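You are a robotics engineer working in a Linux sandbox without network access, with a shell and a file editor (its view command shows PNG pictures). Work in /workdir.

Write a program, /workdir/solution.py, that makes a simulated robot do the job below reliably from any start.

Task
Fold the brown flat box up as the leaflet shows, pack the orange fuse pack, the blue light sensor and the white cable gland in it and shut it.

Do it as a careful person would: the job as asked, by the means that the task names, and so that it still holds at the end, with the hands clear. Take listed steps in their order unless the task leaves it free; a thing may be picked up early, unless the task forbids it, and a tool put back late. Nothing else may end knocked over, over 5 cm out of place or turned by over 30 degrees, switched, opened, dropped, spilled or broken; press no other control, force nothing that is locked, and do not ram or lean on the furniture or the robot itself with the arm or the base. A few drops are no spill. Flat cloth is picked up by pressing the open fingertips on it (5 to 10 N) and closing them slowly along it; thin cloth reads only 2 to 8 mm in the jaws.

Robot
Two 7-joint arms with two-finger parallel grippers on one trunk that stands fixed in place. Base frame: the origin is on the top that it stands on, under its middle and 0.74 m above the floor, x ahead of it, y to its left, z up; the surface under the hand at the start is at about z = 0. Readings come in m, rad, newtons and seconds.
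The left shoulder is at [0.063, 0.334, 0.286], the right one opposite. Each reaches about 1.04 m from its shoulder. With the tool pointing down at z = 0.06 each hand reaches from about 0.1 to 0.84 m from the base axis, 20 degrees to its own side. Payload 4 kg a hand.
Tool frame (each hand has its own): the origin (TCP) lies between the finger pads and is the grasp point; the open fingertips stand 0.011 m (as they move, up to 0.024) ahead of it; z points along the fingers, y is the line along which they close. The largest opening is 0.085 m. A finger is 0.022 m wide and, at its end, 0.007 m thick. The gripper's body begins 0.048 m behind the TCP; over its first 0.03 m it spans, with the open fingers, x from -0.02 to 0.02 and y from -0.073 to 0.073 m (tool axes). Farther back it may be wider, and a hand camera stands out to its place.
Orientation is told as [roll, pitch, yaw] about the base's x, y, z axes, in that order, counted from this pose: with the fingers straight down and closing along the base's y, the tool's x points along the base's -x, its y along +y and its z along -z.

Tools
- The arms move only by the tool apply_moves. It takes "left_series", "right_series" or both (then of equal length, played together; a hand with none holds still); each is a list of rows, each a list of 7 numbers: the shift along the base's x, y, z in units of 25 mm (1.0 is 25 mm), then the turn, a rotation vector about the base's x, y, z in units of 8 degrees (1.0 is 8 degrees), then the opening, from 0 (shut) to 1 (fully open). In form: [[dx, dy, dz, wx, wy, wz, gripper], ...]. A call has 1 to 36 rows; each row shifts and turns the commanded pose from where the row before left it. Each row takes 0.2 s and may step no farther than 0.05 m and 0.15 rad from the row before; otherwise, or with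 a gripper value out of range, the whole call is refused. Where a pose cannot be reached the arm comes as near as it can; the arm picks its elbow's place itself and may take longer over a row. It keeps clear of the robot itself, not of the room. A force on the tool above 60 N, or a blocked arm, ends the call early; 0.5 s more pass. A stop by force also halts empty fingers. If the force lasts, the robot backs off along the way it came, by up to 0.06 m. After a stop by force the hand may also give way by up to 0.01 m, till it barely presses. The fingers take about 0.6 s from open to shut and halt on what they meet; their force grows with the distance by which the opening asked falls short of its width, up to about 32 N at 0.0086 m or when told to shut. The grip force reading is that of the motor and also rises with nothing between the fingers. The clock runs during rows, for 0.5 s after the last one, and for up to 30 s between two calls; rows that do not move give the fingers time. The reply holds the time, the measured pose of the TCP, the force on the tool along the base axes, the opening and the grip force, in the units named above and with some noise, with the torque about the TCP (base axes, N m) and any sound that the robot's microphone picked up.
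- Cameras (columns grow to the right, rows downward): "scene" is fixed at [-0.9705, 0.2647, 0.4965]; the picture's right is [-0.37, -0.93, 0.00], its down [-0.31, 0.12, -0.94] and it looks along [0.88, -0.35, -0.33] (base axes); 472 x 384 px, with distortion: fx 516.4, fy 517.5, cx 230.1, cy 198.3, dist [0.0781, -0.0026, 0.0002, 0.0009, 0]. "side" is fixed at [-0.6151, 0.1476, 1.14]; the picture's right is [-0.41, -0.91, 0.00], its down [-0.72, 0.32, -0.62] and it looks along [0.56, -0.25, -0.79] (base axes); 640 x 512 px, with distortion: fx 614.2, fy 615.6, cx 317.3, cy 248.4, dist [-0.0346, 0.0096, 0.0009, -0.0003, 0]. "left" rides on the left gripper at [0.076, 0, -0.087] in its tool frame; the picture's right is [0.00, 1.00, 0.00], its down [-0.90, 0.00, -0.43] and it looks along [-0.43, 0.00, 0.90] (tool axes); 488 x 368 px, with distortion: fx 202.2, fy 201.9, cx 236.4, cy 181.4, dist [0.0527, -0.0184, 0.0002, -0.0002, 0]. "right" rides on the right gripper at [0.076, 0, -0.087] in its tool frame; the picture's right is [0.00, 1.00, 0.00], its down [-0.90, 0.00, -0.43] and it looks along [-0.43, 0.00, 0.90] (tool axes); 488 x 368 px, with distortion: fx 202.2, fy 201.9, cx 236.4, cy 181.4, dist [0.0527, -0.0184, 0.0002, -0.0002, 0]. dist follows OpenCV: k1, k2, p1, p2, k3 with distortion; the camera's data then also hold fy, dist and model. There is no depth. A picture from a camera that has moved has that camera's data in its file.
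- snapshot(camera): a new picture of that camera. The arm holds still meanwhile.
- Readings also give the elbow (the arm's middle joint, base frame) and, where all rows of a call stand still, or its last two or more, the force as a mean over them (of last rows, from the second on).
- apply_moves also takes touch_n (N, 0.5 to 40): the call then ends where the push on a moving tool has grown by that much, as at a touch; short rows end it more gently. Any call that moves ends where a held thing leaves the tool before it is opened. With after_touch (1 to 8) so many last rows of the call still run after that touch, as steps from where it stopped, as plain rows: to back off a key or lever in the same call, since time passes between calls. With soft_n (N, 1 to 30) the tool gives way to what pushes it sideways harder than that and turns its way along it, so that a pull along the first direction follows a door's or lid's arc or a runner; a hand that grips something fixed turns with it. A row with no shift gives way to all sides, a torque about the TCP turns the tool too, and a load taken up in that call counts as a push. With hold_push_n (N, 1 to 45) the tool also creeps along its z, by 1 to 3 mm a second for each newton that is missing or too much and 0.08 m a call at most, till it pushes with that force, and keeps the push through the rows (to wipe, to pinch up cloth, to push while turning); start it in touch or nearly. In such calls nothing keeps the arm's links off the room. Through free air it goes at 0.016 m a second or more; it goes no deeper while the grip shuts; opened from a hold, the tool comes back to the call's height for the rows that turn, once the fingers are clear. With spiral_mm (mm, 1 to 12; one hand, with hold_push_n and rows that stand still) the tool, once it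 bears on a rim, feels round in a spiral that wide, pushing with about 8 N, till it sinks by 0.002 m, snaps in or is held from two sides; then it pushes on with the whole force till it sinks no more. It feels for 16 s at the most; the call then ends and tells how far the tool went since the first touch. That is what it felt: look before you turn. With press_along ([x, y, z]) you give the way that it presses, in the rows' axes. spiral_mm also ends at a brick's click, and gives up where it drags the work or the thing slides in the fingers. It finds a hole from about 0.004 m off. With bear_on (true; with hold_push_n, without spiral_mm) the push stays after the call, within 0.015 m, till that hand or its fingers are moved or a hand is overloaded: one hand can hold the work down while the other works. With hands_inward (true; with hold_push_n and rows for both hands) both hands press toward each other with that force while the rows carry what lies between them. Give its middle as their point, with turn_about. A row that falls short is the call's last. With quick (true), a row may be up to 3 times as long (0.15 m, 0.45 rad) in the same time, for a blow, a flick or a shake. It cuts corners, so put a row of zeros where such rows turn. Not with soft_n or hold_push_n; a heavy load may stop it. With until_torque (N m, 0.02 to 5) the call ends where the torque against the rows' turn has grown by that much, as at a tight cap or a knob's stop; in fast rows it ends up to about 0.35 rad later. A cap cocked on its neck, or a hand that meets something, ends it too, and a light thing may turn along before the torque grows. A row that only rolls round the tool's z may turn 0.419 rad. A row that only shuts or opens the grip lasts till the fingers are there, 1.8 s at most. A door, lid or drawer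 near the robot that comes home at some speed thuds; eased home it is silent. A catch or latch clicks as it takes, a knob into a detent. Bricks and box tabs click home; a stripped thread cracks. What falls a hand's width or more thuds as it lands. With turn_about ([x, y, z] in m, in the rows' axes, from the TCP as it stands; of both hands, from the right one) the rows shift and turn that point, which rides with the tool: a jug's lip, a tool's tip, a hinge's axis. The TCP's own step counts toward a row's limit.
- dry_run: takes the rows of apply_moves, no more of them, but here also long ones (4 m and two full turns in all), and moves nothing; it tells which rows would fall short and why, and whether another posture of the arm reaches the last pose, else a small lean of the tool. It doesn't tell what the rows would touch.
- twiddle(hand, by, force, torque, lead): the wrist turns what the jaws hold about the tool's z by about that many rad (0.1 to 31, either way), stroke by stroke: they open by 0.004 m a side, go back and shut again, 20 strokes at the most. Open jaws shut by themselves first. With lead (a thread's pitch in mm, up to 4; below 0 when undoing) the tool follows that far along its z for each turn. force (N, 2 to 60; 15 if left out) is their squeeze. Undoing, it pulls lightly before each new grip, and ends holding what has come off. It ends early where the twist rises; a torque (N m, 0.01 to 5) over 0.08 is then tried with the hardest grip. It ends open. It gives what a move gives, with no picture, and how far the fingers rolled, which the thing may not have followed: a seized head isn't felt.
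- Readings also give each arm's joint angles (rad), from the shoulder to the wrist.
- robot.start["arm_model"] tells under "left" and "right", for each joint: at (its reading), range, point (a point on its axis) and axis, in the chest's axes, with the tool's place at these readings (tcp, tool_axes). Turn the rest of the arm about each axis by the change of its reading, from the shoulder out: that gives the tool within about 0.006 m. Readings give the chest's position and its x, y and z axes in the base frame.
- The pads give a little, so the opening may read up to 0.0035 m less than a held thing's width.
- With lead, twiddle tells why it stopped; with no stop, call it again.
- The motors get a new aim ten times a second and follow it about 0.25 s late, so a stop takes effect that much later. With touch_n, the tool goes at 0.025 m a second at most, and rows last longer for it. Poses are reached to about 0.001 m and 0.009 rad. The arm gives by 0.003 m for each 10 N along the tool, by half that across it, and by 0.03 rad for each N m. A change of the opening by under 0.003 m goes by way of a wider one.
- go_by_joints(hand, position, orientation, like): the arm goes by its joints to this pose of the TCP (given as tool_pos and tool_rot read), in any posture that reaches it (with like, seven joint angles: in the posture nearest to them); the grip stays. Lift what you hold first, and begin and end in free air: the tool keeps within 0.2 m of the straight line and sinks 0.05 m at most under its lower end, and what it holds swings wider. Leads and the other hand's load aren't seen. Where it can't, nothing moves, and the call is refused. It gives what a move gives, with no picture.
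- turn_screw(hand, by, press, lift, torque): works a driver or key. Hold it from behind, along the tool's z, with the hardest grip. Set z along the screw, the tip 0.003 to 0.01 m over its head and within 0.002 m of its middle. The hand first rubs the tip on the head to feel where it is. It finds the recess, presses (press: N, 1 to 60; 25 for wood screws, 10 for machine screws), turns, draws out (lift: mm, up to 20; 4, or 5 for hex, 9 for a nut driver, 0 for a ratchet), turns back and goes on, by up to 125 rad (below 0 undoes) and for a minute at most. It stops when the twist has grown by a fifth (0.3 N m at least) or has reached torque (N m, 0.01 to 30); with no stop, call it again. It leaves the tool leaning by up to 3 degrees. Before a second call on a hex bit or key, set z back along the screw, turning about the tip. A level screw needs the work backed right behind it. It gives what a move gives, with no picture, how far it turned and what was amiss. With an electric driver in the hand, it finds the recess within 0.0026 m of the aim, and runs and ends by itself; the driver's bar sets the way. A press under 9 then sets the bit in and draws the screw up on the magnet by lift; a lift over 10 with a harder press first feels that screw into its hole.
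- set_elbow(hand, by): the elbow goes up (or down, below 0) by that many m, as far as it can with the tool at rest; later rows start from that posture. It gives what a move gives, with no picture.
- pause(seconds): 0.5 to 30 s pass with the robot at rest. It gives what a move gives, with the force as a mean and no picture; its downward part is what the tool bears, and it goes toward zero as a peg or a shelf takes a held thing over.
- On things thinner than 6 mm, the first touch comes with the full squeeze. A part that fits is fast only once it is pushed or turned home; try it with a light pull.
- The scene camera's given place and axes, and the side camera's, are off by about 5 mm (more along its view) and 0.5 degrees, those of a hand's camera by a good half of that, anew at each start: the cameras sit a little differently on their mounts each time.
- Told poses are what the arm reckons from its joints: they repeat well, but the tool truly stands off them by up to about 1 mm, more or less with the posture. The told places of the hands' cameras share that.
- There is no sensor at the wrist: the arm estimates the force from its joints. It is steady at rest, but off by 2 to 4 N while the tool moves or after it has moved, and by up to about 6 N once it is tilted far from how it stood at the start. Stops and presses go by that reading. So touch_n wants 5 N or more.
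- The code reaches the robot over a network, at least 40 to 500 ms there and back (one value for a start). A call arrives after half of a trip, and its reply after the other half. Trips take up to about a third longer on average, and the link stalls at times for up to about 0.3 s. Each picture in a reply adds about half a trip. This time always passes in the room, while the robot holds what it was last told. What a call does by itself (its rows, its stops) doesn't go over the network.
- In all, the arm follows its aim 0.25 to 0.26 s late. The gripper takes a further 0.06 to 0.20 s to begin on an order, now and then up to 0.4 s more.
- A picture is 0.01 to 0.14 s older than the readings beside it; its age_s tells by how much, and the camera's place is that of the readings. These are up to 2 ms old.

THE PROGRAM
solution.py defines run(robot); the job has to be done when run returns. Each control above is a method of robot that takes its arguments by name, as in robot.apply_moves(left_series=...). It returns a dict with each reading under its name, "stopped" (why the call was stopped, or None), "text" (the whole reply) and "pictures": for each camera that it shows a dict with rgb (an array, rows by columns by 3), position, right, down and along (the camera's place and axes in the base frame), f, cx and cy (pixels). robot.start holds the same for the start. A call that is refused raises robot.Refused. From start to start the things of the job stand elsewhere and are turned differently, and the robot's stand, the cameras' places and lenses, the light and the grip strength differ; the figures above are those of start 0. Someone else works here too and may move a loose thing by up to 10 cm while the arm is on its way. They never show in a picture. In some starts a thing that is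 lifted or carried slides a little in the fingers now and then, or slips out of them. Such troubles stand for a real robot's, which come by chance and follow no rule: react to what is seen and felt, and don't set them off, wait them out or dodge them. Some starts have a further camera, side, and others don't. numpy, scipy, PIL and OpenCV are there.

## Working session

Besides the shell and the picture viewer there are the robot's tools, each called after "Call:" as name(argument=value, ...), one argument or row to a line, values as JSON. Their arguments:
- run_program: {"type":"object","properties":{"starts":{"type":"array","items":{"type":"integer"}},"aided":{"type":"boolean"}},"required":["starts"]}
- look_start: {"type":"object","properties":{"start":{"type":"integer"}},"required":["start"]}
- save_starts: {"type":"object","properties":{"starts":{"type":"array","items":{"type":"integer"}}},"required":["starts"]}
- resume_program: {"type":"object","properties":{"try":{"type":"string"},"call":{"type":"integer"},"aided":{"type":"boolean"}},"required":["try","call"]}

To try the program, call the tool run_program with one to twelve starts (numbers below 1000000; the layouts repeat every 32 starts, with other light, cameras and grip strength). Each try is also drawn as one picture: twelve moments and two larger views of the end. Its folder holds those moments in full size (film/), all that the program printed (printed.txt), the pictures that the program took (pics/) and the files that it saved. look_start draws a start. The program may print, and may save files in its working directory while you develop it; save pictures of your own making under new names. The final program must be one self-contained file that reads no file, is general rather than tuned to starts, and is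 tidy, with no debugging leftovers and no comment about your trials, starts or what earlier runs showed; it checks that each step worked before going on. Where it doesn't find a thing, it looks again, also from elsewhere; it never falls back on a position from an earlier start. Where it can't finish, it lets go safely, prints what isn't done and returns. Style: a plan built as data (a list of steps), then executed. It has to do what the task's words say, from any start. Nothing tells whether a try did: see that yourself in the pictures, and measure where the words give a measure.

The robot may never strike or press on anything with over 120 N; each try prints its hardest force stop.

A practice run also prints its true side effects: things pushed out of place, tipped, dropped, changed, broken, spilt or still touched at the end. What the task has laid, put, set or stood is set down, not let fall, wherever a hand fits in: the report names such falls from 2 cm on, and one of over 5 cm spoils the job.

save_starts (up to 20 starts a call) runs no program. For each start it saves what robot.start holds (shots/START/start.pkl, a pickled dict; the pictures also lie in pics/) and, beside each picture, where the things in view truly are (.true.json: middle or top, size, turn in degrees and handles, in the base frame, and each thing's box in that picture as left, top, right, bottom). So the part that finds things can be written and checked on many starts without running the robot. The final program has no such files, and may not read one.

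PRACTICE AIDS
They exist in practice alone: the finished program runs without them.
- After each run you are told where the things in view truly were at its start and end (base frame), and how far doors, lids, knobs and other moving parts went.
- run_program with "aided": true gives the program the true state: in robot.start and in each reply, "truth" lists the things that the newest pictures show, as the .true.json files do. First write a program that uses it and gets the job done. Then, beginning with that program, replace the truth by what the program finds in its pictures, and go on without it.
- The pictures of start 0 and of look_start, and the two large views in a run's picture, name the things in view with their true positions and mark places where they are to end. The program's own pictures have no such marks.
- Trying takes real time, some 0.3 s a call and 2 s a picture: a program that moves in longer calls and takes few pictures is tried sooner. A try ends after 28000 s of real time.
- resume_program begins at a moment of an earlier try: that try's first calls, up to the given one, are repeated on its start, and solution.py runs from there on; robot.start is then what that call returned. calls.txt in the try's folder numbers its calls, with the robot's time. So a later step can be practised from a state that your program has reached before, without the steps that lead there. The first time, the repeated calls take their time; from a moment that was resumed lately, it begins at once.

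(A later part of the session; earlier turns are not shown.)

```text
truly, parts that move: brown flat box inner wall turns from 90 (shut) to 0 (open) degrees: -0 at the start, -0 to 106.7 on the way, 90.4 at the end; brown flat box right front ear turns from 90 (shut) to 0 (open) degrees: -0 at the start, -39.7 to 149 on the way, 89.6 at the end; brown flat box wall top turns from 90 (shut) to 0 (open) degrees: -0 at the start, -0 to 98.3 on the way, 88.8 at the end; brown flat box front wall turns from 90 (shut) to 0 (open) degrees: -0 at the start, -0.2 to 90.6 on the way, 89.4 at the end; brown flat box left front ear turns from 90 (shut) to 0 (open) degrees: -0 at the start, -51.5 to 145.5 on the way, 89.6 at the end; brown flat box right side turns from 90 (shut) to 0 (open) degrees: 0 at the start, 0 to 151.7 on the way, 89.7 at the end; brown flat box left side turns from 90 (shut) to 0 (open) degrees: 0 at the start, 0 to 155.1 on the way, 89.8 at the end; brown flat box back wall turns from 90 (shut) to 0 (open) degrees: -0 at the start, -0.2 to 90.5 on the way, 87.7 at the end
roll the inner wall in and lock its tabs: the inner wall jams
roll the inner wall in and lock its tabs: not yet as it should be

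start 35: the program ran to its end; ended at 1099 s after 439 calls; force stops 0; side effects: none; picture: runs/066_start35/film.png
truly, at the start (base frame, m): brown flat box middle [0.32, -0.283, 0.002], turned 70.0 degrees; orange fuse pack middle [0.241, -0.525, 0.009], turned -79.0 degrees; brown flat box inside top [0.318, -0.283, 0.003], turned 70.0 degrees; blue light sensor middle [0.439, -0.61, 0.009], turned -159.0 degrees; white cable gland middle [0.485, -0.511, 0.01], turned -52.0 degrees; leaflet middle [0.451, -0.013, 0.133], turned -32.0 degrees; brown flat box left front ear middle [0.38, -0.434, 0.002], turned to -0.0 degrees (shut 90.0, open 0.0); brown flat box inner wall middle [0.475, -0.339, 0.002], turned to -0.0 degrees (shut 90.0, open 0.0); brown flat box wall top middle [0.448, -0.329, 0.002], turned to -0.0 degrees (shut 90.0, open 0.0); brown flat box front wall middle [0.421, -0.32, 0.002], turned to -0.0 degrees (shut 90.0, open 0.0); brown flat box right side middle [0.361, -0.168, 0.002], turned to 0.0 degrees (shut 90.0, open 0.0); brown flat box left side middle [0.278, -0.398, 0.002], turned to 0.0 degrees (shut 90.0, open 0.0); brown flat box right back ear middle [0.261, -0.132, 0.002], turned to 0.0 degrees (shut 90.0, open 0.0); brown flat box right front ear middle [0.462, -0.205, 0.002], turned to -0.0 degrees (shut 90.0, open 0.0); brown flat box right lid wing middle [0.158, -0.106, 0.002], turned to 0.0 degrees (shut 90.0, open 0.0); brown flat box back wall middle [0.219, -0.247, 0.002], turned to -0.0 degrees (shut 90.0, open 0.0)
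truly, at the end (base frame, m): brown flat box middle [0.447, -0.316, 0.002], turned 39.0 degrees; orange fuse pack middle [0.411, -0.35, 0.012], turned -140.0 degrees; brown flat box inside top [0.446, -0.314, 0.003], turned 39.0 degrees; blue light sensor middle [0.473, -0.299, 0.012], turned -142.0 degrees; white cable gland middle [0.429, -0.283, 0.013], turned -52.0 degrees; brown flat box wall top middle [0.496, -0.377, 0.053], turned to 89.1 degrees (shut 90.0, open 0.0); brown flat box front wall middle [0.498, -0.379, 0.027], turned to 89.4 degrees (shut 90.0, open 0.0); brown flat box inner wall middle [0.494, -0.374, 0.028], turned to 90.1 degrees (shut 90.0, open 0.0); brown flat box lid middle [0.443, -0.31, 0.05], turned to 94.5 degrees (shut 90.0, open 0.0); brown flat box lid flap middle [0.491, -0.37, 0.025], turned to 85.3 degrees (shut 90.0, open 0.0); brown flat box back wall middle [0.395, -0.251, 0.027], turned to 87.7 degrees (shut 90.0, open 0.0); brown flat box right front ear middle [0.549, -0.334, 0.027], turned to 89.6 degrees (shut 90.0, open 0.0); brown flat box left front ear middle [0.444, -0.419, 0.027], turned to 89.6 degrees (shut 90.0, open 0.0); brown flat box left back ear middle [0.345, -0.297, 0.027], turned to 90.1 degrees (shut 90.0, open 0.0); brown flat box right back ear middle [0.451, -0.212, 0.027], turned to 89.5 degrees (shut 90.0, open 0.0); brown flat box left lid wing middle [0.375, -0.368, 0.03], turned to 98.7 degrees (shut 90.0, open 0.0)
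truly, parts that move: brown flat box left front ear turns from 90 (shut) to 0 (open) degrees: -0 at the start, -61.4 to 145.4 on the way, 89.6 at the end; brown flat box inner wall turns from 90 (shut) to 0 (open) degrees: -0 at the start, -0 to 110 on the way, 90.1 at the end; brown flat box wall top turns from 90 (shut) to 0 (open) degrees: -0 at the start, -0 to 98.1 on the way, 89.1 at the end; brown flat box front wall turns from 90 (shut) to 0 (open) degrees: -0 at the start, -0.1 to 90.6 on the way, 89.4 at the end; brown flat box right side turns from 90 (shut) to 0 (open) degrees: 0 at the start, -0.1 to 150.7 on the way, 89.1 at the end; brown flat box left side turns from 90 (shut) to 0 (open) degrees: 0 at the start, 0 to 158 on the way, 89.9 at the end; brown flat box right back ear turns from 90 (shut) to 0 (open) degrees: 0 at the start, -36.6 to 147.4 on the way, 89.5 at the end; brown flat box right front ear turns from 90 (shut) to 0 (open) degrees: -0 at the start, -36.2 to 147.5 on the way, 89.6 at the end
turn the left front ear in: stopped in row 8 (right hand): the force on the tool changed by as much as was asked; the commanded pose now lies on the row's line, as far along as the tool got
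turn the left front ear in: not yet as it should be
turn the left front ear in: stopped in row 12 (right hand): the force on the tool changed by as much as was asked; the commanded pose now lies on the row's line, as far along as the tool got
turn the left front ear in: not yet as it should be
moving the orange fuse pack: stopped in row 6 (right hand): the held thing left the tool; the commanded pose is now the measured one

start 38: the program ran to its end; ended at 871 s after 397 calls; force stops 0; side effects: none; picture: runs/066_start38/film.png
truly, at the start (base frame, m): brown flat box middle [0.279, -0.376, 0.002], turned 56.0 degrees; orange fuse pack middle [0.594, -0.621, 0.009], turned -125.0 degrees; brown flat box inside top [0.277, -0.375, 0.003], turned 56.0 degrees; blue light sensor middle [0.447, -0.625, 0.009], turned 73.0 degrees; white cable gland middle [0.517, -0.524, 0.01], turned -26.0 degrees; leaflet middle [0.568, -0.181, 0.133], turned -55.0 degrees; brown flat box inner wall middle [0.415, -0.468, 0.002], turned to -0.0 degrees (shut 90.0, open 0.0); brown flat box left front ear middle [0.3, -0.537, 0.002], turned to -0.0 degrees (shut 90.0, open 0.0); brown flat box wall top middle [0.392, -0.452, 0.002], turned to -0.0 degrees (shut 90.0, open 0.0); brown flat box front wall middle [0.368, -0.436, 0.002], turned to -0.0 degrees (shut 90.0, open 0.0); brown flat box right side middle [0.347, -0.275, 0.002], turned to 0.0 degrees (shut 90.0, open 0.0); brown flat box right back ear middle [0.258, -0.215, 0.002], turned to 0.0 degrees (shut 90.0, open 0.0); brown flat box right front ear middle [0.436, -0.335, 0.002], turned to -0.0 degrees (shut 90.0, open 0.0); brown flat box left side middle [0.21, -0.477, 0.002], turned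 to 0.0 degrees (shut 90.0, open 0.0); brown flat box right lid wing middle [0.165, -0.165, 0.002], turned to 0.0 degrees (shut 90.0, open 0.0); brown flat box back wall middle [0.19, -0.316, 0.002], turned to -0.0 degrees (shut 90.0, open 0.0)
truly, at the end (base frame, m): brown flat box middle [0.354, -0.244, 0.002], turned 35.0 degrees; orange fuse pack middle [0.323, -0.269, 0.012], turned -145.0 degrees; blue light sensor middle [0.394, -0.221, 0.012], turned 35.0 degrees; white cable gland middle [0.329, -0.206, 0.013], turned 125.0 degrees; brown flat box wall top middle [0.399, -0.308, 0.053], turned to 90.0 degrees (shut 90.0, open 0.0); brown flat box front wall middle [0.401, -0.311, 0.027], turned to 89.4 degrees (shut 90.0, open 0.0); brown flat box inner wall middle [0.397, -0.305, 0.027], turned to 89.2 degrees (shut 90.0, open 0.0); brown flat box lid middle [0.35, -0.238, 0.05], turned to 94.2 degrees (shut 90.0, open 0.0); brown flat box lid flap middle [0.394, -0.301, 0.026], turned to 85.5 degrees (shut 90.0, open 0.0); brown flat box back wall middle [0.306, -0.177, 0.027], turned to 87.7 degrees (shut 90.0, open 0.0); brown flat box left front ear middle [0.344, -0.347, 0.027], turned to 89.6 degrees (shut 90.0, open 0.0); brown flat box right front ear middle [0.454, -0.269, 0.027], turned to 89.6 degrees (shut 90.0, open 0.0); brown flat box left back ear middle [0.253, -0.219, 0.027], turned to 89.5 degrees (shut 90.0, open 0.0); brown flat box right back ear middle [0.364, -0.141, 0.027], turned to 89.5 degrees (shut 90.0, open 0.0); brown flat box left lid wing middle [0.279, -0.292, 0.03], turned to 99.6 degrees (shut 90.0, open 0.0); brown flat box right lid wing middle [0.424, -0.189, 0.03], turned to 98.5 degrees (shut 90.0, open 0.0)
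truly, parts that move: brown flat box inner wall turns from 90 (shut) to 0 (open) degrees: -0 at the start, -0 to 110.8 on the way, 89.2 at the end; brown flat box left front ear turns from 90 (shut) to 0 (open) degrees: -0 at the start, -48.3 to 144.8 on the way, 89.6 at the end; brown flat box wall top turns from 90 (shut) to 0 (open) degrees: -0 at the start, -0 to 98 on the way, 90 at the end; brown flat box front wall turns from 90 (shut) to 0 (open) degrees: -0 at the start, -0.1 to 90.6 on the way, 89.4 at the end; brown flat box right side turns from 90 (shut) to 0 (open) degrees: 0 at the start, 0 to 149 on the way, 90.1 at the end; brown flat box right back ear turns from 90 (shut) to 0 (open) degrees: 0 at the start, -30.2 to 151 on the way, 89.5 at the end; brown flat box right front ear turns from 90 (shut) to 0 (open) degrees: -0 at the start, -29.8 to 152.8 on the way, 89.6 at the end; brown flat box left side turns from 90 (shut) to 0 (open) degrees: 0 at the start, 0 to 154.1 on the way, 89.9 at the end
moving the orange fuse pack: stopped in row 15 (right hand): the held thing left the tool; the commanded pose is now the measured one

start 39: the program ran to its end; ended at 793 s after 377 calls; force stops 0; side effects: none; picture: runs/066_start39/film.png
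truly, at the start (base frame, m): brown flat box middle [0.243, -0.381, 0.002], turned 59.0 degrees; orange fuse pack middle [0.653, -0.532, 0.009], turned -178.0 degrees; brown flat box inside top [0.241, -0.38, 0.003], turned 59.0 degrees; blue light sensor middle [0.516, -0.757, 0.009], turned -86.0 degrees; white cable gland middle [0.565, -0.518, 0.01], turned -37.0 degrees; leaflet middle [0.442, -0.132, 0.133], turned -50.0 degrees; brown flat box inner wall middle [0.384, -0.466, 0.002], turned to -0.0 degrees (shut 90.0, open 0.0); brown flat box wall top middle [0.359, -0.451, 0.002], turned to -0.0 degrees (shut 90.0, open 0.0); brown flat box front wall middle [0.335, -0.437, 0.002], turned to -0.0 degrees (shut 90.0, open 0.0); brown flat box right front ear middle [0.398, -0.332, 0.002], turned to -0.0 degrees (shut 90.0, open 0.0); brown flat box left front ear middle [0.272, -0.541, 0.002], turned to -0.0 degrees (shut 90.0, open 0.0); brown flat box right side middle [0.306, -0.277, 0.002], turned to 0.0 degrees (shut 90.0, open 0.0); brown flat box left side middle [0.18, -0.486, 0.002], turned to 0.0 degrees (shut 90.0, open 0.0); brown flat box back wall middle [0.151, -0.326, 0.002], turned to -0.0 degrees (shut 90.0, open 0.0); brown flat box right back ear middle [0.214, -0.222, 0.002], turned to 0.0 degrees (shut 90.0, open 0.0); brown flat box left back ear middle [0.088, -0.43, 0.002], turned to 0.0 degrees (shut 90.0, open 0.0)
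truly, at the end (base frame, m): brown flat box middle [0.344, -0.395, 0.002], turned 40.0 degrees; orange fuse pack middle [0.317, -0.422, 0.012], turned -140.0 degrees; brown flat box inside top [0.343, -0.394, 0.003], turned 40.0 degrees; blue light sensor middle [0.376, -0.372, 0.012], turned -140.0 degrees; white cable gland middle [0.319, -0.364, 0.013], turned -51.0 degrees; brown flat box wall top middle [0.395, -0.455, 0.053], turned to 87.3 degrees (shut 90.0, open 0.0); brown flat box front wall middle [0.397, -0.457, 0.027], turned to 89.4 degrees (shut 90.0, open 0.0); brown flat box inner wall middle [0.393, -0.452, 0.028], turned to 91.9 degrees (shut 90.0, open 0.0); brown flat box lid middle [0.34, -0.39, 0.049], turned to 94.7 degrees (shut 90.0, open 0.0); brown flat box lid flap middle [0.39, -0.448, 0.025], turned to 85.0 degrees (shut 90.0, open 0.0); brown flat box back wall middle [0.291, -0.332, 0.027], turned to 87.7 degrees (shut 90.0, open 0.0); brown flat box left front ear middle [0.344, -0.498, 0.027], turned to 89.6 degrees (shut 90.0, open 0.0); brown flat box right front ear middle [0.446, -0.411, 0.027], turned to 89.6 degrees (shut 90.0, open 0.0); brown flat box left back ear middle [0.242, -0.379, 0.027], turned to 89.5 degrees (shut 90.0, open 0.0); brown flat box right back ear middle [0.345, -0.291, 0.027], turned to 89.5 degrees (shut 90.0, open 0.0); brown flat box left lid wing middle [0.273, -0.449, 0.03], turned to 98.3 degrees (shut 90.0, open 0.0)
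truly, parts that move: brown flat box inner wall turns from 90 (shut) to 0 (open) degrees: -0 at the start, -0 to 110.1 on the way, 91.9 at the end; brown flat box wall top turns from 90 (shut) to 0 (open) degrees: -0 at the start, -0 to 98.1 on the way, 87.3 at the end; brown flat box front wall turns from 90 (shut) to 0 (open) degrees: -0 at the start, -0.1 to 90.6 on the way, 89.4 at the end; brown flat box right front ear turns from 90 (shut) to 0 (open) degrees: -0 at the start, -32.9 to 147.2 on the way, 89.6 at the end; brown flat box left front ear turns from 90 (shut) to 0 (open) degrees: -0 at the start, -61.2 to 145.8 on the way, 89.6 at the end; brown flat box right side turns from 90 (shut) to 0 (open) degrees: 0 at the start, 0 to 149.8 on the way, 90.2 at the end; brown flat box left side turns from 90 (shut) to 0 (open) degrees: 0 at the start, 0 to 157.8 on the way, 89.9 at the end; brown flat box back wall turns from 90 (shut) to 0 (open) degrees: -0 at the start, -0.1 to 90.5 on the way, 87.7 at the end

start 41: the program ran to its end; ended at 1004 s after 439 calls; force stops 0; side effects: none; picture: runs/066_start41/film.png
truly, at the start (base frame, m): brown flat box middle [0.224, -0.262, 0.002], turned 44.0 degrees; orange fuse pack middle [0.3, -0.574, 0.009], turned -123.0 degrees; brown flat box inside top [0.222, -0.261, 0.003], turned 44.0 degrees; blue light sensor middle [0.399, -0.545, 0.009], turned -99.0 degrees; white cable gland middle [0.399, -0.397, 0.01], turned -42.0 degrees; leaflet middle [0.395, -0.026, 0.133], turned -54.0 degrees; brown flat box inner wall middle [0.337, -0.381, 0.002], turned to -0.0 degrees (shut 90.0, open 0.0); brown flat box wall top middle [0.318, -0.36, 0.002], turned to -0.0 degrees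 (shut 90.0, open 0.0); brown flat box front wall middle [0.298, -0.34, 0.002], turned to -0.0 degrees (shut 90.0, open 0.0); brown flat box left front ear middle [0.21, -0.424, 0.002], turned to -0.0 degrees (shut 90.0, open 0.0); brown flat box right front ear middle [0.386, -0.255, 0.002], turned to -0.0 degrees (shut 90.0, open 0.0); brown flat box right side middle [0.312, -0.178, 0.002], turned to 0.0 degrees (shut 90.0, open 0.0); brown flat box right back ear middle [0.238, -0.101, 0.002], turned to 0.0 degrees (shut 90.0, open 0.0)
truly, at the end (base frame, m): brown flat box middle [0.365, -0.364, 0.002], turned 50.0 degrees; orange fuse pack middle [0.339, -0.399, 0.012], turned -131.0 degrees; brown flat box inside top [0.364, -0.363, 0.003], turned 50.0 degrees; blue light sensor middle [0.775, -0.424, 0.009], turned -100.0 degrees; white cable gland middle [0.762, -0.322, 0.01], turned 134.0 degrees; brown flat box wall top middle [0.425, -0.415, 0.053], turned to 89.0 degrees (shut 90.0, open 0.0); brown flat box lid flap middle [0.18, -0.208, 0.142], turned to 66.7 degrees (shut 90.0, open 0.0); brown flat box inner wall middle [0.422, -0.412, 0.028], turned to 90.2 degrees (shut 90.0, open 0.0); brown flat box front wall middle [0.427, -0.417, 0.027], turned to 89.4 degrees (shut 90.0, open 0.0); brown flat box right front ear middle [0.468, -0.363, 0.027], turned to 89.6 degrees (shut 90.0, open 0.0); brown flat box left front ear middle [0.381, -0.466, 0.027], turned to 89.6 degrees (shut 90.0, open 0.0); brown flat box right side middle [0.427, -0.29, 0.027], turned to 89.7 degrees (shut 90.0, open 0.0); brown flat box left side middle [0.303, -0.438, 0.027], turned to 90.2 degrees (shut 90.0, open 0.0); brown flat box left lid wing middle [0.173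, -0.318, 0.094], turned to 98.9 degrees (shut 90.0, open 0.0); brown flat box lid middle [0.224, -0.245, 0.077], turned to -0.7 degrees (shut 90.0, open 0.0); brown flat box right back ear middle [0.348, -0.26, 0.027], turned to 85.5 degrees (shut 90.0, open 0.0)
truly, parts that move: brown flat box inner wall turns from 90 (shut) to 0 (open) degrees: -0 at the start, -0 to 109.2 on the way, 90.2 at the end; brown flat box wall top turns from 90 (shut) to 0 (open) degrees: -0 at the start, -0 to 98.1 on the way, 89 at the end; brown flat box front wall turns from 90 (shut) to 0 (open) degrees: -0 at the start, -0.1 to 91 on the way, 89.4 at the end; brown flat box left front ear turns from 90 (shut) to 0 (open) degrees: -0 at the start, -37.1 to 148.7 on the way, 89.6 at the end; brown flat box right front ear turns from 90 (shut) to 0 (open) degrees: -0 at the start, -22.5 to 150.5 on the way, 89.6 at the end; brown flat box right side turns from 90 (shut) to 0 (open) degrees: 0 at the start, 0 to 146.2 on the way, 89.7 at the end; brown flat box right back ear turns from 90 (shut) to 0 (open) degrees: 0 at the start, -22.7 to 144.7 on the way, 85.5 at the end; brown flat box back wall turns from 90 (shut) to 0 (open) degrees: -0 at the start, -0.1 to 90.5 on the way, 36.3 at the end
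moving the blue light sensor: the fingers are empty
pack the blue light sensor: no hand can take the blue light sensor to its place
pack the blue light sensor: not yet as it should be
pack the blue light sensor: there is no free spot for the blue light sensor
pack the blue light sensor: not yet as it should be
pack the blue light sensor: there is no free spot for the blue light sensor
pack the blue light sensor: not yet as it should be
pack the blue light sensor: there is no free spot for the blue light sensor
pack the blue light sensor: not yet as it should be
pack the blue light sensor: there is no free spot for the blue light sensor
pack the blue light sensor: not yet as it should be
GAVE UP at pack the blue light sensor

start 42: the program ran to its end; ended at 1011 s after 405 calls; force stops 0; side effects: none; picture: runs/066_start42/film.png
truly, at the start (base frame, m): brown flat box middle [0.282, -0.382, 0.002], turned 72.0 degrees; orange fuse pack middle [0.468, -0.585, 0.009], turned -48.0 degrees; brown flat box inside top [0.28, -0.381, 0.003], turned 72.0 degrees; blue light sensor middle [0.586, -0.44, 0.009], turned -65.0 degrees; white cable gland middle [0.503, -0.383, 0.01], turned -9.0 degrees; leaflet middle [0.362, -0.05, 0.133], turned -39.0 degrees; brown flat box left front ear middle [0.346, -0.531, 0.002], turned to -0.0 degrees (shut 90.0, open 0.0); brown flat box inner wall middle [0.438, -0.433, 0.002], turned to -0.0 degrees (shut 90.0, open 0.0); brown flat box wall top middle [0.411, -0.424, 0.002], turned to -0.0 degrees (shut 90.0, open 0.0); brown flat box front wall middle [0.384, -0.415, 0.002], turned to 0.0 degrees (shut 90.0, open 0.0); brown flat box left side middle [0.244, -0.498, 0.002], turned to 0.0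 degrees (shut 90.0, open 0.0); brown flat box right side middle [0.32, -0.266, 0.002], turned to 0.0 degrees (shut 90.0, open 0.0); brown flat box right back ear middle [0.218, -0.233, 0.002], turned to 0.0 degrees (shut 90.0, open 0.0); brown flat box right front ear middle [0.422, -0.299, 0.002], turned to -0.0 degrees (shut 90.0, open 0.0); brown flat box left back ear middle [0.142, -0.465, 0.002], turned to 0.0 degrees (shut 90.0, open 0.0)
truly, at the end (base frame, m): brown flat box middle [0.385, -0.374, 0.002], turned 42.0 degrees; orange fuse pack middle [0.354, -0.405, 0.012], turned -138.0 degrees; brown flat box inside top [0.384, -0.373, 0.003], turned 42.0 degrees; blue light sensor middle [0.412, -0.352, 0.012], turned -139.0 degrees; white cable gland middle [0.36, -0.345, 0.013], turned 132.0 degrees; brown flat box wall top middle [0.437, -0.433, 0.053], turned to 89.8 degrees (shut 90.0, open 0.0); brown flat box front wall middle [0.439, -0.435, 0.027], turned to 89.4 degrees (shut 90.0, open 0.0); brown flat box lid middle [0.381, -0.369, 0.049], turned to 94.2 degrees (shut 90.0, open 0.0); brown flat box inner wall middle [0.434, -0.43, 0.027], turned to 89.4 degrees (shut 90.0, open 0.0); brown flat box lid flap middle [0.432, -0.426, 0.025], turned to 85.6 degrees (shut 90.0, open 0.0); brown flat box back wall middle [0.33, -0.312, 0.027], turned to 88.2 degrees (shut 90.0, open 0.0); brown flat box left front ear middle [0.387, -0.477, 0.027], turned to 89.6 degrees (shut 90.0, open 0.0); brown flat box right front ear middle [0.487, -0.388, 0.027], turned to 89.6 degrees (shut 90.0, open 0.0); brown flat box left back ear middle [0.282, -0.36, 0.027], turned to 90.0 degrees (shut 90.0, open 0.0); brown flat box right back ear middle [0.384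, -0.27, 0.027], turned to 89.5 degrees (shut 90.0, open 0.0); brown flat box left lid wing middle [0.315, -0.43, 0.03], turned to 97.8 degrees (shut 90.0, open 0.0)
truly, parts that move: brown flat box left front ear turns from 90 (shut) to 0 (open) degrees: -0 at the start, -49.3 to 146.5 on the way, 89.6 at the end; brown flat box inner wall turns from 90 (shut) to 0 (open) degrees: -0 at the start, -0 to 104.4 on the way, 89.4 at the end; brown flat box wall top turns from 90 (shut) to 0 (open) degrees: -0 at the start, -0 to 98 on the way, 89.8 at the end; brown flat box front wall turns from 90 (shut) to 0 (open) degrees: 0 at the start, -0.1 to 90.6 on the way, 89.4 at the end; brown flat box left side turns from 90 (shut) to 0 (open) degrees: 0 at the start, 0 to 154.4 on the way, 89.8 at the end; brown flat box right side turns from 90 (shut) to 0 (open) degrees: 0 at the start, 0 to 149.3 on the way, 89.4 at the end; brown flat box right back ear turns from 90 (shut) to 0 (open) degrees: 0 at the start, -31.4 to 147.9 on the way, 89.5 at the end; brown flat box right front ear turns from 90 (shut) to 0 (open) degrees: -0 at the start, -31 to 150.7 on the way, 89.6 at the end

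start 43: the program ran to its end; ended at 1099 s after 446 calls; force stops 0; side effects: none; picture: runs/066_start43/film.png
truly, at the start (base frame, m): brown flat box middle [0.241, -0.388, 0.002], turned 28.0 degrees; orange fuse pack middle [0.442, -0.701, 0.009], turned 169.0 degrees; brown flat box inside top [0.241, -0.387, 0.003], turned 28.0 degrees; blue light sensor middle [0.419, -0.588, 0.009], turned 55.0 degrees; white cable gland middle [0.499, -0.381, 0.01], turned -6.0 degrees; leaflet middle [0.363, -0.03, 0.133], turned -25.0 degrees; brown flat box inner wall middle [0.318, -0.534, 0.002], turned to -0.0 degrees (shut 90.0, open 0.0); brown flat box right front ear middle [0.399, -0.427, 0.002], turned to -0.0 degrees (shut 90.0, open 0.0); brown flat box wall top middle [0.304, -0.509, 0.002], turned to -0.0 degrees (shut 90.0, open 0.0); brown flat box right lid wing middle [0.242, -0.148, 0.002], turned to 0.0 degrees (shut 90.0, open 0.0); brown flat box front wall middle [0.291, -0.483, 0.002], turned to -0.0 degrees (shut 90.0, open 0.0); brown flat box right back ear middle [0.3, -0.237, 0.002], turned to 0.0 degrees (shut 90.0, open 0.0); brown flat box right side middle [0.35, -0.332, 0.002], turned to 0.0 degrees (shut 90.0, open 0.0); brown flat box left front ear middle [0.183, -0.54, 0.002], turned to -0.0 degrees (shut 90.0, open 0.0); brown flat box lid middle [0.144, -0.203, 0.002], turned to 0.0 degrees (shut 90.0, open 0.0); brown flat box lid flap middle [0.099, -0.116, 0.002], turned to 0.0 degrees (shut 90.0, open 0.0)
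truly, at the end (base frame, m): brown flat box middle [0.404, -0.562, 0.002], turned -26.0 degrees; orange fuse pack middle [0.625, -0.755, 0.009], turned 170.0 degrees; brown flat box inside top [0.405, -0.561, 0.003], turned -26.0 degrees; blue light sensor middle [0.528, -0.775, 0.009], turned 56.0 degrees; white cable gland middle [0.747, -0.469, 0.01], turned -9.0 degrees; brown flat box left lid wing middle [0.411, -0.329, 0.02], turned to 73.5 degrees (shut 90.0, open 0.0); brown flat box left back ear middle [0.378, -0.462, 0.027], turned to 90.3 degrees (shut 90.0, open 0.0); brown flat box left side middle [0.318, -0.519, 0.027], turned to 90.2 degrees (shut 90.0, open 0.0); brown flat box lid middle [0.497, -0.375, 0.002], turned to 0.0 degrees (shut 90.0, open 0.0); brown flat box back wall middle [0.452, -0.466, 0.002], turned to -0.0 degrees (shut 90.0, open 0.0); brown flat box lid flap middle [0.541, -0.288, 0.002], turned to 0.2 degrees (shut 90.0, open 0.0); brown flat box right lid wing middle [0.577, -0.411, 0.021], turned to 101.3 degrees (shut 90.0, open 0.0); leaflet middle [0.363, -0.03, 0.133], turned -25.0 degrees; brown flat box right back ear middle [0.501, -0.521, 0.027], turned to 85.0 degrees (shut 90.0, open 0.0); brown flat box left front ear middle [0.309, -0.603, 0.027], turned to 89.6 degrees (shut 90.0, open 0.0); brown flat box wall top middle [0.369, -0.633, 0.053], turned to 87.3 degrees (shut 90.0, open 0.0)
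truly, parts that move: brown flat box inner wall turns from 90 (shut) to 0 (open) degrees: -0 at the start, -0 to 109.3 on the way, 91.8 at the end; brown flat box right front ear turns from 90 (shut) to 0 (open) degrees: -0 at the start, -23 to 146.9 on the way, 89.6 at the end; brown flat box wall top turns from 90 (shut) to 0 (open) degrees: -0 at the start, -0 to 98.2 on the way, 87.3 at the end; brown flat box right lid wing turns from 90 (shut) to 0 (open) degrees: 0 at the start, 0 to 169.2 on the way, 101.3 at the end; brown flat box front wall turns from 90 (shut) to 0 (open) degrees: -0 at the start, -0.1 to 91.1 on the way, 89.4 at the end; brown flat box right back ear turns from 90 (shut) to 0 (open) degrees: 0 at the start, -23.3 to 147.4 on the way, 85 at the end; brown flat box right side turns from 90 (shut) to 0 (open) degrees: 0 at the start, 0 to 146.4 on the way, 89.1 at the end; brown flat box left front ear turns from 90 (shut) to 0 (open) degrees: -0 at the start, -33.9 to 145 on the way, 89.6 at the end
fold the lid's wings: not yet as it should be
fold the lid's wings: not yet as it should be
fold the lid's wings: not yet as it should be
fold the lid's wings: not yet as it should be
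fold the lid's wings: not yet as it should be
GAVE UP at fold the lid's wings

start 44: the program ran to its end; ended at 847 s after 415 calls; force stops 0; side effects: none; picture: runs/066_start44/film.png
truly, at the start (base frame, m): brown flat box middle [0.301, -0.373, 0.002], turned 25.0 degrees; orange fuse pack middle [0.446, -0.619, 0.009], turned 34.0 degrees; brown flat box inside top [0.3, -0.372, 0.003], turned 25.0 degrees; blue light sensor middle [0.531, -0.343, 0.009], turned -62.0 degrees; white cable gland middle [0.584, -0.467, 0.01], turned -38.0 degrees; leaflet middle [0.504, -0.078, 0.133], turned -39.0 degrees; brown flat box inner wall middle [0.37, -0.523, 0.002], turned to -0.0 degrees (shut 90.0, open 0.0); brown flat box wall top middle [0.358, -0.497, 0.002], turned to -0.0 degrees (shut 90.0, open 0.0); brown flat box front wall middle [0.346, -0.471, 0.002], turned to -0.0 degrees (shut 90.0, open 0.0); brown flat box right front ear middle [0.457, -0.42, 0.002], turned to -0.0 degrees (shut 90.0, open 0.0); brown flat box left front ear middle [0.235, -0.522, 0.002], turned to -0.0 degrees (shut 90.0, open 0.0); brown flat box right side middle [0.412, -0.322, 0.002], turned to 0.0 degrees (shut 90.0, open 0.0); brown flat box right lid wing middle [0.313, -0.134, 0.002], turned to 0.0 degrees (shut 90.0, open 0.0); brown flat box right back ear middle [0.367, -0.225, 0.002], turned to 0.0 degrees (shut 90.0, open 0.0); brown flat box left side middle [0.19, -0.425, 0.002], turned to 0.0 degrees (shut 90.0, open 0.0)
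truly, at the end (base frame, m): brown flat box middle [0.412, -0.359, 0.002], turned 34.0 degrees; orange fuse pack middle [0.381, -0.383, 0.012], turned 34.0 degrees; brown flat box inside top [0.411, -0.358, 0.003], turned 34.0 degrees; blue light sensor middle [0.442, -0.342, 0.012], turned -145.0 degrees; white cable gland middle [0.393, -0.327, 0.013], turned -56.0 degrees; brown flat box wall top middle [0.456, -0.424, 0.053], turned to 86.7 degrees (shut 90.0, open 0.0); brown flat box front wall middle [0.458, -0.426, 0.027], turned to 89.4 degrees (shut 90.0, open 0.0); brown flat box inner wall middle [0.454, -0.421, 0.028], turned to 92.4 degrees (shut 90.0, open 0.0); brown flat box lid middle [0.408, -0.353, 0.049], turned to 94.7 degrees (shut 90.0, open 0.0); brown flat box lid flap middle [0.452, -0.417, 0.025], turned to 85.0 degrees (shut 90.0, open 0.0); brown flat box back wall middle [0.365, -0.291, 0.027], turned to 87.7 degrees (shut 90.0, open 0.0); brown flat box right front ear middle [0.512, -0.386, 0.027], turned to 89.6 degrees (shut 90.0, open 0.0); brown flat box left front ear middle [0.401, -0.462, 0.027], turned to 89.6 degrees (shut 90.0, open 0.0); brown flat box right back ear middle [0.424, -0.256, 0.027], turned to 89.6 degrees (shut 90.0, open 0.0); brown flat box left back ear middle [0.312, -0.333, 0.027], turned to 89.5 degrees (shut 90.0, open 0.0); brown flat box right lid wing middle [0.483, -0.305, 0.03], turned to 98.4 degrees (shut 90.0, open 0.0)
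truly, parts that move: brown flat box inner wall turns from 90 (shut) to 0 (open) degrees: -0 at the start, -0 to 107.2 on the way, 92.4 at the end; brown flat box wall top turns from 90 (shut) to 0 (open) degrees: -0 at the start, -0 to 98.3 on the way, 86.7 at the end; brown flat box front wall turns from 90 (shut) to 0 (open) degrees: -0 at the start, -0.1 to 91.2 on the way, 89.4 at the end; brown flat box right front ear turns from 90 (shut) to 0 (open) degrees: -0 at the start, -24 to 151.2 on the way, 89.6 at the end; brown flat box left front ear turns from 90 (shut) to 0 (open) degrees: -0 at the start, -32.7 to 144.7 on the way, 89.6 at the end; brown flat box right side turns from 90 (shut) to 0 (open) degrees: 0 at the start, 0 to 146.8 on the way, 89.7 at the end; brown flat box right lid wing turns from 90 (shut) to 0 (open) degrees: 0 at the start, 0 to 168.3 on the way, 98.4 at the end; brown flat box right back ear turns from 90 (shut) to 0 (open) degrees: 0 at the start, -24.3 to 146.3 on the way, 89.6 at the end
moving the blue light sensor: stopped in row 13 (right hand): the held thing left the tool; the commanded pose is now the measured one

start 63: the program ran to its end; ended at 902 s after 425 calls; force stops 0; side effects: none; picture: runs/066_start63/film.png
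truly, at the start (base frame, m): brown flat box middle [0.274, -0.14, 0.002], turned 171.0 degrees; orange fuse pack middle [0.137, 0.072, 0.009], turned 93.0 degrees; brown flat box inside top [0.274, -0.142, 0.003], turned 171.0 degrees; blue light sensor middle [0.258, 0.113, 0.009], turned 137.0 degrees; white cable gland middle [0.068, 0.075, 0.01], turned 66.0 degrees; brown flat box left back ear middle [0.379, -0.264, 0.002], turned to 0.0 degrees (shut 90.0, open 0.0); brown flat box left lid wing middle [0.353, -0.367, 0.002], turned to 0.0 degrees (shut 90.0, open 0.0); brown flat box left side middle [0.395, -0.158, 0.002], turned to 0.0 degrees (shut 90.0, open 0.0); brown flat box inner wall middle [0.299, 0.023, 0.002], turned to -0.0 degrees (shut 90.0, open 0.0); brown flat box left front ear middle [0.411, -0.052, 0.002], turned to -0.0 degrees (shut 90.0, open 0.0); brown flat box wall top middle [0.295, -0.005, 0.002], turned to -0.0 degrees (shut 90.0, open 0.0); brown flat box back wall middle [0.258, -0.246, 0.002], turned to -0.0 degrees (shut 90.0, open 0.0); brown flat box lid middle [0.243, -0.347, 0.002], turned to 0.0 degrees (shut 90.0, open 0.0); brown flat box front wall middle [0.29, -0.034, 0.002], turned to -0.0 degrees (shut 90.0, open 0.0); brown flat box lid flap middle [0.228, -0.443, 0.002], turned to 0.0 degrees (shut 90.0, open 0.0); brown flat box right front ear middle [0.17, -0.015, 0.002], turned to -0.0 degrees (shut 90.0, open 0.0)
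truly, at the end (base frame, m): brown flat box middle [0.259, 0.405, 0.002], turned -178.0 degrees; brown flat box inside top [0.259, 0.403, 0.003], turned -178.0 degrees; blue light sensor middle [0.214, 0.408, 0.012], turned -177.0 degrees; white cable gland middle [0.258, 0.367, 0.013], turned 93.0 degrees; brown flat box wall top middle [0.256, 0.483, 0.053], turned to 89.0 degrees (shut 90.0, open 0.0); brown flat box front wall middle [0.256, 0.486, 0.027], turned to 89.4 degrees (shut 90.0, open 0.0); brown flat box lid middle [0.259, 0.398, 0.049], turned to 94.5 degrees (shut 90.0, open 0.0); brown flat box inner wall middle [0.256, 0.479, 0.028], turned to 90.2 degrees (shut 90.0, open 0.0); brown flat box lid flap middle [0.256, 0.475, 0.025], turned to 85.2 degrees (shut 90.0, open 0.0); brown flat box back wall middle [0.261, 0.322, 0.027], turned to 87.7 degrees (shut 90.0, open 0.0); brown flat box left front ear middle [0.323, 0.485, 0.027], turned to 89.6 degrees (shut 90.0, open 0.0); brown flat box right back ear middle [0.193, 0.324, 0.027], turned to 89.6 degrees (shut 90.0, open 0.0); brown flat box left back ear middle [0.329, 0.329, 0.027], turned to 89.7 degrees (shut 90.0, open 0.0); brown flat box right lid wing middle [0.17, 0.397, 0.03], turned to 99.4 degrees (shut 90.0, open 0.0); brown flat box left lid wing middle [0.348, 0.403, 0.03], turned to 98.4 degrees (shut 90.0, open 0.0); brown flat box right side middle [0.162, 0.401, 0.027], turned to 89.6 degrees (shut 90.0, open 0.0)
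truly, parts that move: brown flat box left back ear turns from 90 (shut) to 0 (open) degrees: 0 at the start, -44.5 to 156.7 on the way, 89.7 at the end; brown flat box left lid wing turns from 90 (shut) to 0 (open) degrees: 0 at the start, 0 to 168.7 on the way, 98.4 at the end; brown flat box left side turns from 90 (shut) to 0 (open) degrees: 0 at the start, 0 to 153 on the way, 89.1 at the end; brown flat box inner wall turns from 90 (shut) to 0 (open) degrees: -0 at the start, -0 to 107.2 on the way, 90.2 at the end; brown flat box left front ear turns from 90 (shut) to 0 (open) degrees: -0 at the start, -44.1 to 147.3 on the way, 89.6 at the end; brown flat box wall top turns from 90 (shut) to 0 (open) degrees: -0 at the start, -0 to 98.3 on the way, 89 at the end; brown flat box back wall turns from 90 (shut) to 0 (open) degrees: -0 at the start, -0.1 to 90.5 on the way, 87.7 at the end; brown flat box lid turns from 90 (shut) to 0 (open) degrees: 0 at the start, -0.7 to 94.5 on the way, 94.5 at the end

start 46: the program ran to its end; ended at 913 s after 415 calls; force stops 0; side effects: none; picture: runs/066_start46/film.png
truly, at the start (base frame, m): brown flat box middle [0.325, -0.393, 0.002], turned 43.0 degrees; orange fuse pack middle [0.55, -0.58, 0.009], turned 122.0 degrees; brown flat box inside top [0.323, -0.392, 0.003], turned 43.0 degrees; blue light sensor middle [0.468, -0.624, 0.009], turned -83.0 degrees; white cable gland middle [0.588, -0.413, 0.01], turned -51.0 degrees; leaflet middle [0.51, -0.116, 0.133], turned -39.0 degrees; brown flat box inner wall middle [0.436, -0.514, 0.002], turned to -0.0 degrees (shut 90.0, open 0.0); brown flat box wall top middle [0.417, -0.493, 0.002], turned to -0.0 degrees (shut 90.0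, open 0.0); brown flat box left front ear middle [0.308, -0.555, 0.002], turned to -0.0 degrees (shut 90.0, open 0.0); brown flat box right back ear middle [0.342, -0.232, 0.002], turned to 0.0 degrees (shut 90.0, open 0.0); brown flat box front wall middle [0.397, -0.472, 0.002], turned to -0.0 degrees (shut 90.0, open 0.0); brown flat box right lid wing middle [0.262, -0.161, 0.002], turned to 0.0 degrees (shut 90.0, open 0.0); brown flat box right side middle [0.414, -0.31, 0.002], turned to 0.0 degrees (shut 90.0, open 0.0); brown flat box left side middle [0.235, -0.476, 0.002], turned to 0.0 degrees (shut 90.0, open 0.0); brown flat box right front ear middle [0.487, -0.39, 0.002], turned to -0.0 degrees (shut 90.0, open 0.0); brown flat box back wall middle [0.252, -0.315, 0.002], turned to -0.0 degrees (shut 90.0, open 0.0)
truly, at the end (base frame, m): brown flat box middle [0.404, -0.348, 0.002], turned 44.0 degrees; orange fuse pack middle [0.382, -0.377, 0.012], turned 44.0 degrees; brown flat box inside top [0.403, -0.347, 0.003], turned 44.0 degrees; blue light sensor middle [0.436, -0.328, 0.012], turned -136.0 degrees; white cable gland middle [0.379, -0.322, 0.013], turned -46.0 degrees; brown flat box wall top middle [0.458, -0.405, 0.053], turned to 87.3 degrees (shut 90.0, open 0.0); brown flat box front wall middle [0.461, -0.407, 0.027], turned to 89.4 degrees (shut 90.0, open 0.0); brown flat box inner wall middle [0.456, -0.402, 0.028], turned to 91.9 degrees (shut 90.0, open 0.0); brown flat box lid middle [0.399, -0.344, 0.049], turned to 93.8 degrees (shut 90.0, open 0.0); brown flat box lid flap middle [0.453, -0.399, 0.025], turned to 86.1 degrees (shut 90.0, open 0.0); brown flat box back wall middle [0.347, -0.289, 0.027], turned to 88.7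 degrees (shut 90.0, open 0.0); brown flat box left front ear middle [0.41, -0.451, 0.027], turned to 89.6 degrees (shut 90.0, open 0.0); brown flat box right front ear middle [0.507, -0.358, 0.027], turned to 89.6 degrees (shut 90.0, open 0.0); brown flat box right back ear middle [0.398, -0.245, 0.027], turned to 89.5 degrees (shut 90.0, open 0.0); brown flat box left back ear middle [0.3, -0.339, 0.027], turned to 89.5 degrees (shut 90.0, open 0.0); brown flat box right lid wing middle [0.465, -0.284, 0.03], turned to 98.2 degrees (shut 90.0, open 0.0)
truly, parts that move: brown flat box inner wall turns from 90 (shut) to 0 (open) degrees: -0 at the start, -0 to 109.3 on the way, 91.9 at the end; brown flat box wall top turns from 90 (shut) to 0 (open) degrees: -0 at the start, -0 to 98.5 on the way, 87.3 at the end; brown flat box left front ear turns from 90 (shut) to 0 (open) degrees: -0 at the start, -35.4 to 145.4 on the way, 89.6 at the end; brown flat box right back ear turns from 90 (shut) to 0 (open) degrees: 0 at the start, -24.9 to 148.5 on the way, 89.5 at the end; brown flat box front wall turns from 90 (shut) to 0 (open) degrees: -0 at the start, -0 to 90.8 on the way, 89.4 at the end; brown flat box right lid wing turns from 90 (shut) to 0 (open) degrees: 0 at the start, 0 to 167.7 on the way, 98.2 at the end; brown flat box right side turns from 90 (shut) to 0 (open) degrees: 0 at the start, 0 to 147 on the way, 89.3 at the end; brown flat box left side turns from 90 (shut) to 0 (open) degrees: 0 at the start, 0 to 150.5 on the way, 90.3 at the end
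```

```bash
cd /workdir; ./seg 066_start43 9 400 170 | cut -c1-170 | grep -v -E "go_by|pause" | head -90
```

```text
== 9 fold the lid's wings call 270 t601 wall 1043
 bring ease 1.00 box [577 -81 46] [('r', 12, 0.56, 'z', [0.26, -0.04, -0.97], 'x', [-1.0, 0.2, -0.3])]
 #273 t632 r[163.2 -47 124.2] w64 F[-0 1 -0]
 part white cable gland err [ 4 0.2 -1.2] doubt 5.2
 #275 t634 r[166.7 -51.7 75 ] w46 F[ 0 -0 1]
 #276 t638 r[166.4 -52.5 8.8] w46 F[ 0 1 -1]
 #277 t639 r[166.8 -53.1 6.7] w23 F[ 1 1 -1]
 #278 t644 r[ 275.4 -292.5 35.7] w23 F[-1 1 -1]
 #279 t645 r[ 275.7 -292.7 21.2] w23 F[ 1 1 -0]
 #280 t647 r[ 275.3 -292.5 6.7] w23 F[ 0 -2 -1]
 #281 t648 r[ 275.2 -292.7 8.4] w36 F[-0 -1 -0]
 #282 t650 r[ 275.5 -293.2 33.8] w36 F[-1 1 -1]
 #283 t652 r[ 275.7 -292.3 118.3] w36 F[ 1 0 -3]
 bring ease 1.00 box [577 -81 46] [('r', 10, 0.04, 'z', [-0.05, 0.0, -1.0], 'x', [0.0, 1.0, 0.0])]
 #284 t653 r[ 275.4 -292.4 117.8] w36 F[ 1 0 -3]
 fit True n141 sh0.95 d1.0 moved [0.9 1.4 0.6] err [ 2.1 -0.2 0.1]
 #288 t661 r[103.4 -1.9 115.6] w36 F[0 0 0]
 #289 t662 r[101.3 -1.7 70.6] w36 F[ 0 1 -1]
 #290 t665 r[98.3 -1.2 22.8] w36 F[ 1 -1 1]
 #291 t666 r[96.9 -2.4 21.6] w3 F[ 1 -1 1] Y=-462 tilt=2
 #292 t670 r[96.9 -1.6 21.9] w3 F[ 0 0 -1] X=443 Y=-552 yaw=6
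 #293 t672 r[97.6 -1.8 22.3] w28 F[-1 1 -1] tilt=0
 #294 t674 r[102.7 -1 115.3] w28 F[ 1 -0 -2]
 fit True n92 sh0.88 d1.3 moved [ 4.8 -0.3 -0 ] err [ 3.9 -2.4 0.1]
 bring ease 0.97 box [707 -77 6] [('l', 9, 0.23, 'z', [0.0, -0.42, -0.91], 'x', [-1.0, 0.0, 0.0]), ('r', 0, 0.09, 'z', [0.0, 0.0, -1.0], 'x', [1.0, 0.0, 0.0])]
 #296 t676 r[102.6 -1.1 114.7] w0 F[0 1 0]
 fit True n220 sh0.79 d0.6 moved [-3.7 1.6 -0.6] err [ 0.2 -0.8 -0.4]
 #301 t690 l[-153.3 215.2 117.5] w0 F[-1 -2 0] r[157.1 213.5 114.8] w0 F[ 0 -1 -0]
 #302 t692 l[-152.8 215.4 73.4] w0 F[-0 -2 1] r[156.4 213.2 69.4] w0 F[-1 -0 -1]
 #303 t695 l[-152.6 215.4 9.3] w0 F[-1 -1 2] r[156.8 213.2 6.2] w0 F[-1 1 0]
 #304 t697 l[-145.6 215.4 2.2] w0 F[-11 0 6] r[146.1 213.6 0.8] w0 F[14 1 -1]
 #305 t699 l[-146.6 214 2.4] w0 F[-21 1 6] r[144.5 214.1 3.5] w0 F[21 0 -2] rw=2
 #306 t700 l[-146.6 213.6 2.5] w0 F[-24 2 6] r[144.5 214.3 4.8] w0 F[26 -0 -2] rw=5
 #307 t703 l[-139.2 215.4 22 ] w0 F[-4 -2 1] r[ 98.5 217.1 23.2] w0 F[4 0 2] lw=28 rw=109 X=462
 #309 t708 l[-163.9 217.7 33.7] w0 F[ 1 -2 0] r[141.8 215.5 29.8] w0 F[-1 0 -2] lw=15 rw=60 X=452
 #310 t710 l[-148.1 217.9 3.8] w0 F[-1 -2 -0] r[126.2 214.5 1.9] w0 F[ 0 0 -1]
 #311 t715 l[-80.3 218.8 12 ] w0 F[-1 -1 2] rw=62 X=456 Y=-554
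 #313 t724 l[-129.5 218.9 47.6] w0 F[-1 -1 1]
 #314 t726 l[-113.1 218.3 6.1] w0 F[-2 -3 4] lw=3
 #315 t731 r[117 213 9.2] w0 F[1 1 0] lw=10 rw=73 X=413 Y=-566 yaw=12
 #317 t739 r[172.8 204.5 44.6] w0 F[-0 0 -1] rw=60
 #318 t742 l[-65 236.3 118.2] w0 F[0 0 1] r[183.4 202.9 115.9] w0 F[-1 0 -1]
 hinges {'lw': (-11, 10.2), 'rw': (54, 60.2)} lead 44
 hinges {'lw': (-11, 10.2), 'rw': (54, 60.2)} lead 43
 fit True n229 sh0.92 d0.4 moved [-31 -14.5 7.4] err [ 1.2 -1.3 -0 ]
 bring ease 1.00 box [ 692 -110 13] [('r', 103, 0.02, 'z', [0.0, 0.0, -1.0], 'x', [0.9, -0.5, 0.0])]
 hinges {'lw': (7, 10.2), 'rw': (65, 60.2)} lead 988
 hinges {'lw': (4, 10.2), 'rw': (65, 60.2)} lead 1039
 fit True n349 sh0.91 d0.4 moved [-0.2 0.3 0 ] err [ 1.1 -1 0 ]
 check False
>> fold the lid's wings: not yet as it should be
 bring ease 0.44 box [ 692 -110 13] [('l', 4, 0.22, 'z', [0.0, -0.42, -0.91], 'x', [1.0, 0.0, 0.0]), ('r', 2, 0.14, 'z', [0.0, 0.21, -0.98], 'x', [1.0, 0.0, 0.0])]
 fit True n173 sh0.94 d0.6 moved [-0.7 -0.7 0.1] err [ 0.3 -1.8 0.1]
 #331 t770 l[-155.8 213.3 117.8] w0 F[-2 -3 1] r[154.7 213.8 116.6] w0 F[ 1 1 -0]
 #332 t771 l[-155.8 212.5 73.4] w0 F[-1 -0 1] r[154.3 213.5 71.2] w0 F[ 1 -0 -2]
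 #333 t775 l[-155.8 213 8.4] w0 F[-1 -1 1] r[154.6 213.7 7.5] w0 F[-0 2 -2]
 #334 t778 l[-143.9 214 2.5] w0 F[-12 -2 2] r[105.2 213.3 1.2] w0 F[13 1 -2] rw=96 X=406 Y=-568
 #335 t780 l[-142.7 214.4 3.5] w0 F[-23 -3 4] r[105.7 212.9 3.3] w0 F[23 -0 -2] lw=13 X=404
 #336 t783 l[-117 213.7 24.3] w0 F[-6 1 2] r[104 213.8 0.3] w0 F[ 4 0 -1] lw=73 X=406
 #338 t788 l[-158 214.2 33.5] w0 F[-2 -2 1] r[149.4 209.8 31.3] w0 F[-1 0 -1] lw=39 rw=60 X=413 Y=-564 yaw=14
 #339 t791 l[-141 213.4 4.2] w0 F[-1 -2 1] r[134 209.6 2.9] w0 F[ 0 1 -2]
 #340 t796 l[-93.5 207.7 19.7] w0 F[-6 -3 7] lw=123 rw=73 X=425 Y=-562 yaw=12
 #342 t804 l[-128 214.4 47.2] w0 F[-1 -1 1] lw=74 rw=61 X=419 Y=-565
 #343 t806 l[-112.7 214.3 5.6] w0 F[-1 -1 1] lw=84
 #344 t811 r[ 60.3 218.8 11.7] w0 F[ 4 -1 1] lw=93 rw=168 X=405 Y=-571
 #346 t820 r[ 96.4 226 45.8] w0 F[ 1 -0 -1] lw=77 rw=99 X=410 yaw=9
 #347 t822 l[-144.2 209.6 117.6] w0 F[-1 -2 1] r[107.8 226.7 117.2] w0 F[ 1 1 -2] lw=74
 hinges {'lw': (76, 73.5), 'rw': (97, 99.2)} lead 1762
 hinges {'lw': (76, 73.5), 'rw': (97, 99.2)} lead 1738
 fit True n195 sh0.92 d0.6 moved [-0 -6 -4] err [ 0.3 -1.8 0.1]
 bring ease 1.00 box [ 696 -116 9] [('r', 13, 0.02, 'z', [0.0, 0.0, -1.0], 'x', [0.9, 0.5, 0.0])]
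 hinges {'lw': (74, 73.5), 'rw': (110, 99.2)} lead 2110
 hinges {'lw': (74, 73.5), 'rw': (110, 99.2)} lead 2153
 fit True n413 sh0.87 d0.5 moved [-0.3 1.4 -0.1] err [ 0 -0.4 0 ]
 check False
>> fold the lid's wings: not yet as it should be
 bring ease 1.00 box [ 695 -115 9] [('r', 20, 0.01, 'z', [0.0, 0.0, -1.0], 'x', [1.0, 0.0, 0.0])]
 #354 t851 r[ -0.1 -78.2 116.1] w36 F[-1 1 0]
 part blue light sensor err [-4.8 -6.9 0.3] doubt 3.8
 fit True n140 sh0.94 d0.9 moved [ 1.5 -1.8 -0.3] err [ 1.5 -2.2 -0.2]
 #356 t853 r[ 0.2 -80.7 116 ] w36 F[-0 1 -1]
 #357 t854 r[ 0.4 -80.7 70.9] w36 F[ 0 1 -2]
 #358 t857 r[ 0.3 -80.5 22.7] w36 F[ 1 1 -1]
 #359 t858 r[ 0.6 -78.6 21.6] w10 F[ 1 1 -1] Y=-574
 #360 t861 r[ -0.1 -78.3 21.6] w10 F[-0 1 -0] X=501 Y=-544 yaw=19
 #361 t862 r[ -0.2 -78.3 22.2] w28 F[ 0 0 -3]
 #362 t865 r[ -0 -78.6 115.7] w28 F[-1 1 -1]
 fit True n131 sh0.92 d0.9 moved [ 1.5 -1.8 -0.6] err [ 2 -2 -0.8]
 bring ease 0.82 box [742 -30 18] [('l', 4, 0.17, 'z', [0.0, -0.42, -0.91], 'x', [1.0, 0.0, 0.0]), ('r', 4, 0.22, 'z', [0.0, 0.42, -0.91], 'x', [1.0, 0.0, 0.0])]
 #364 t867 r[ -0.1 -78.6 115 ] w0 F[-0 0 -2]
```

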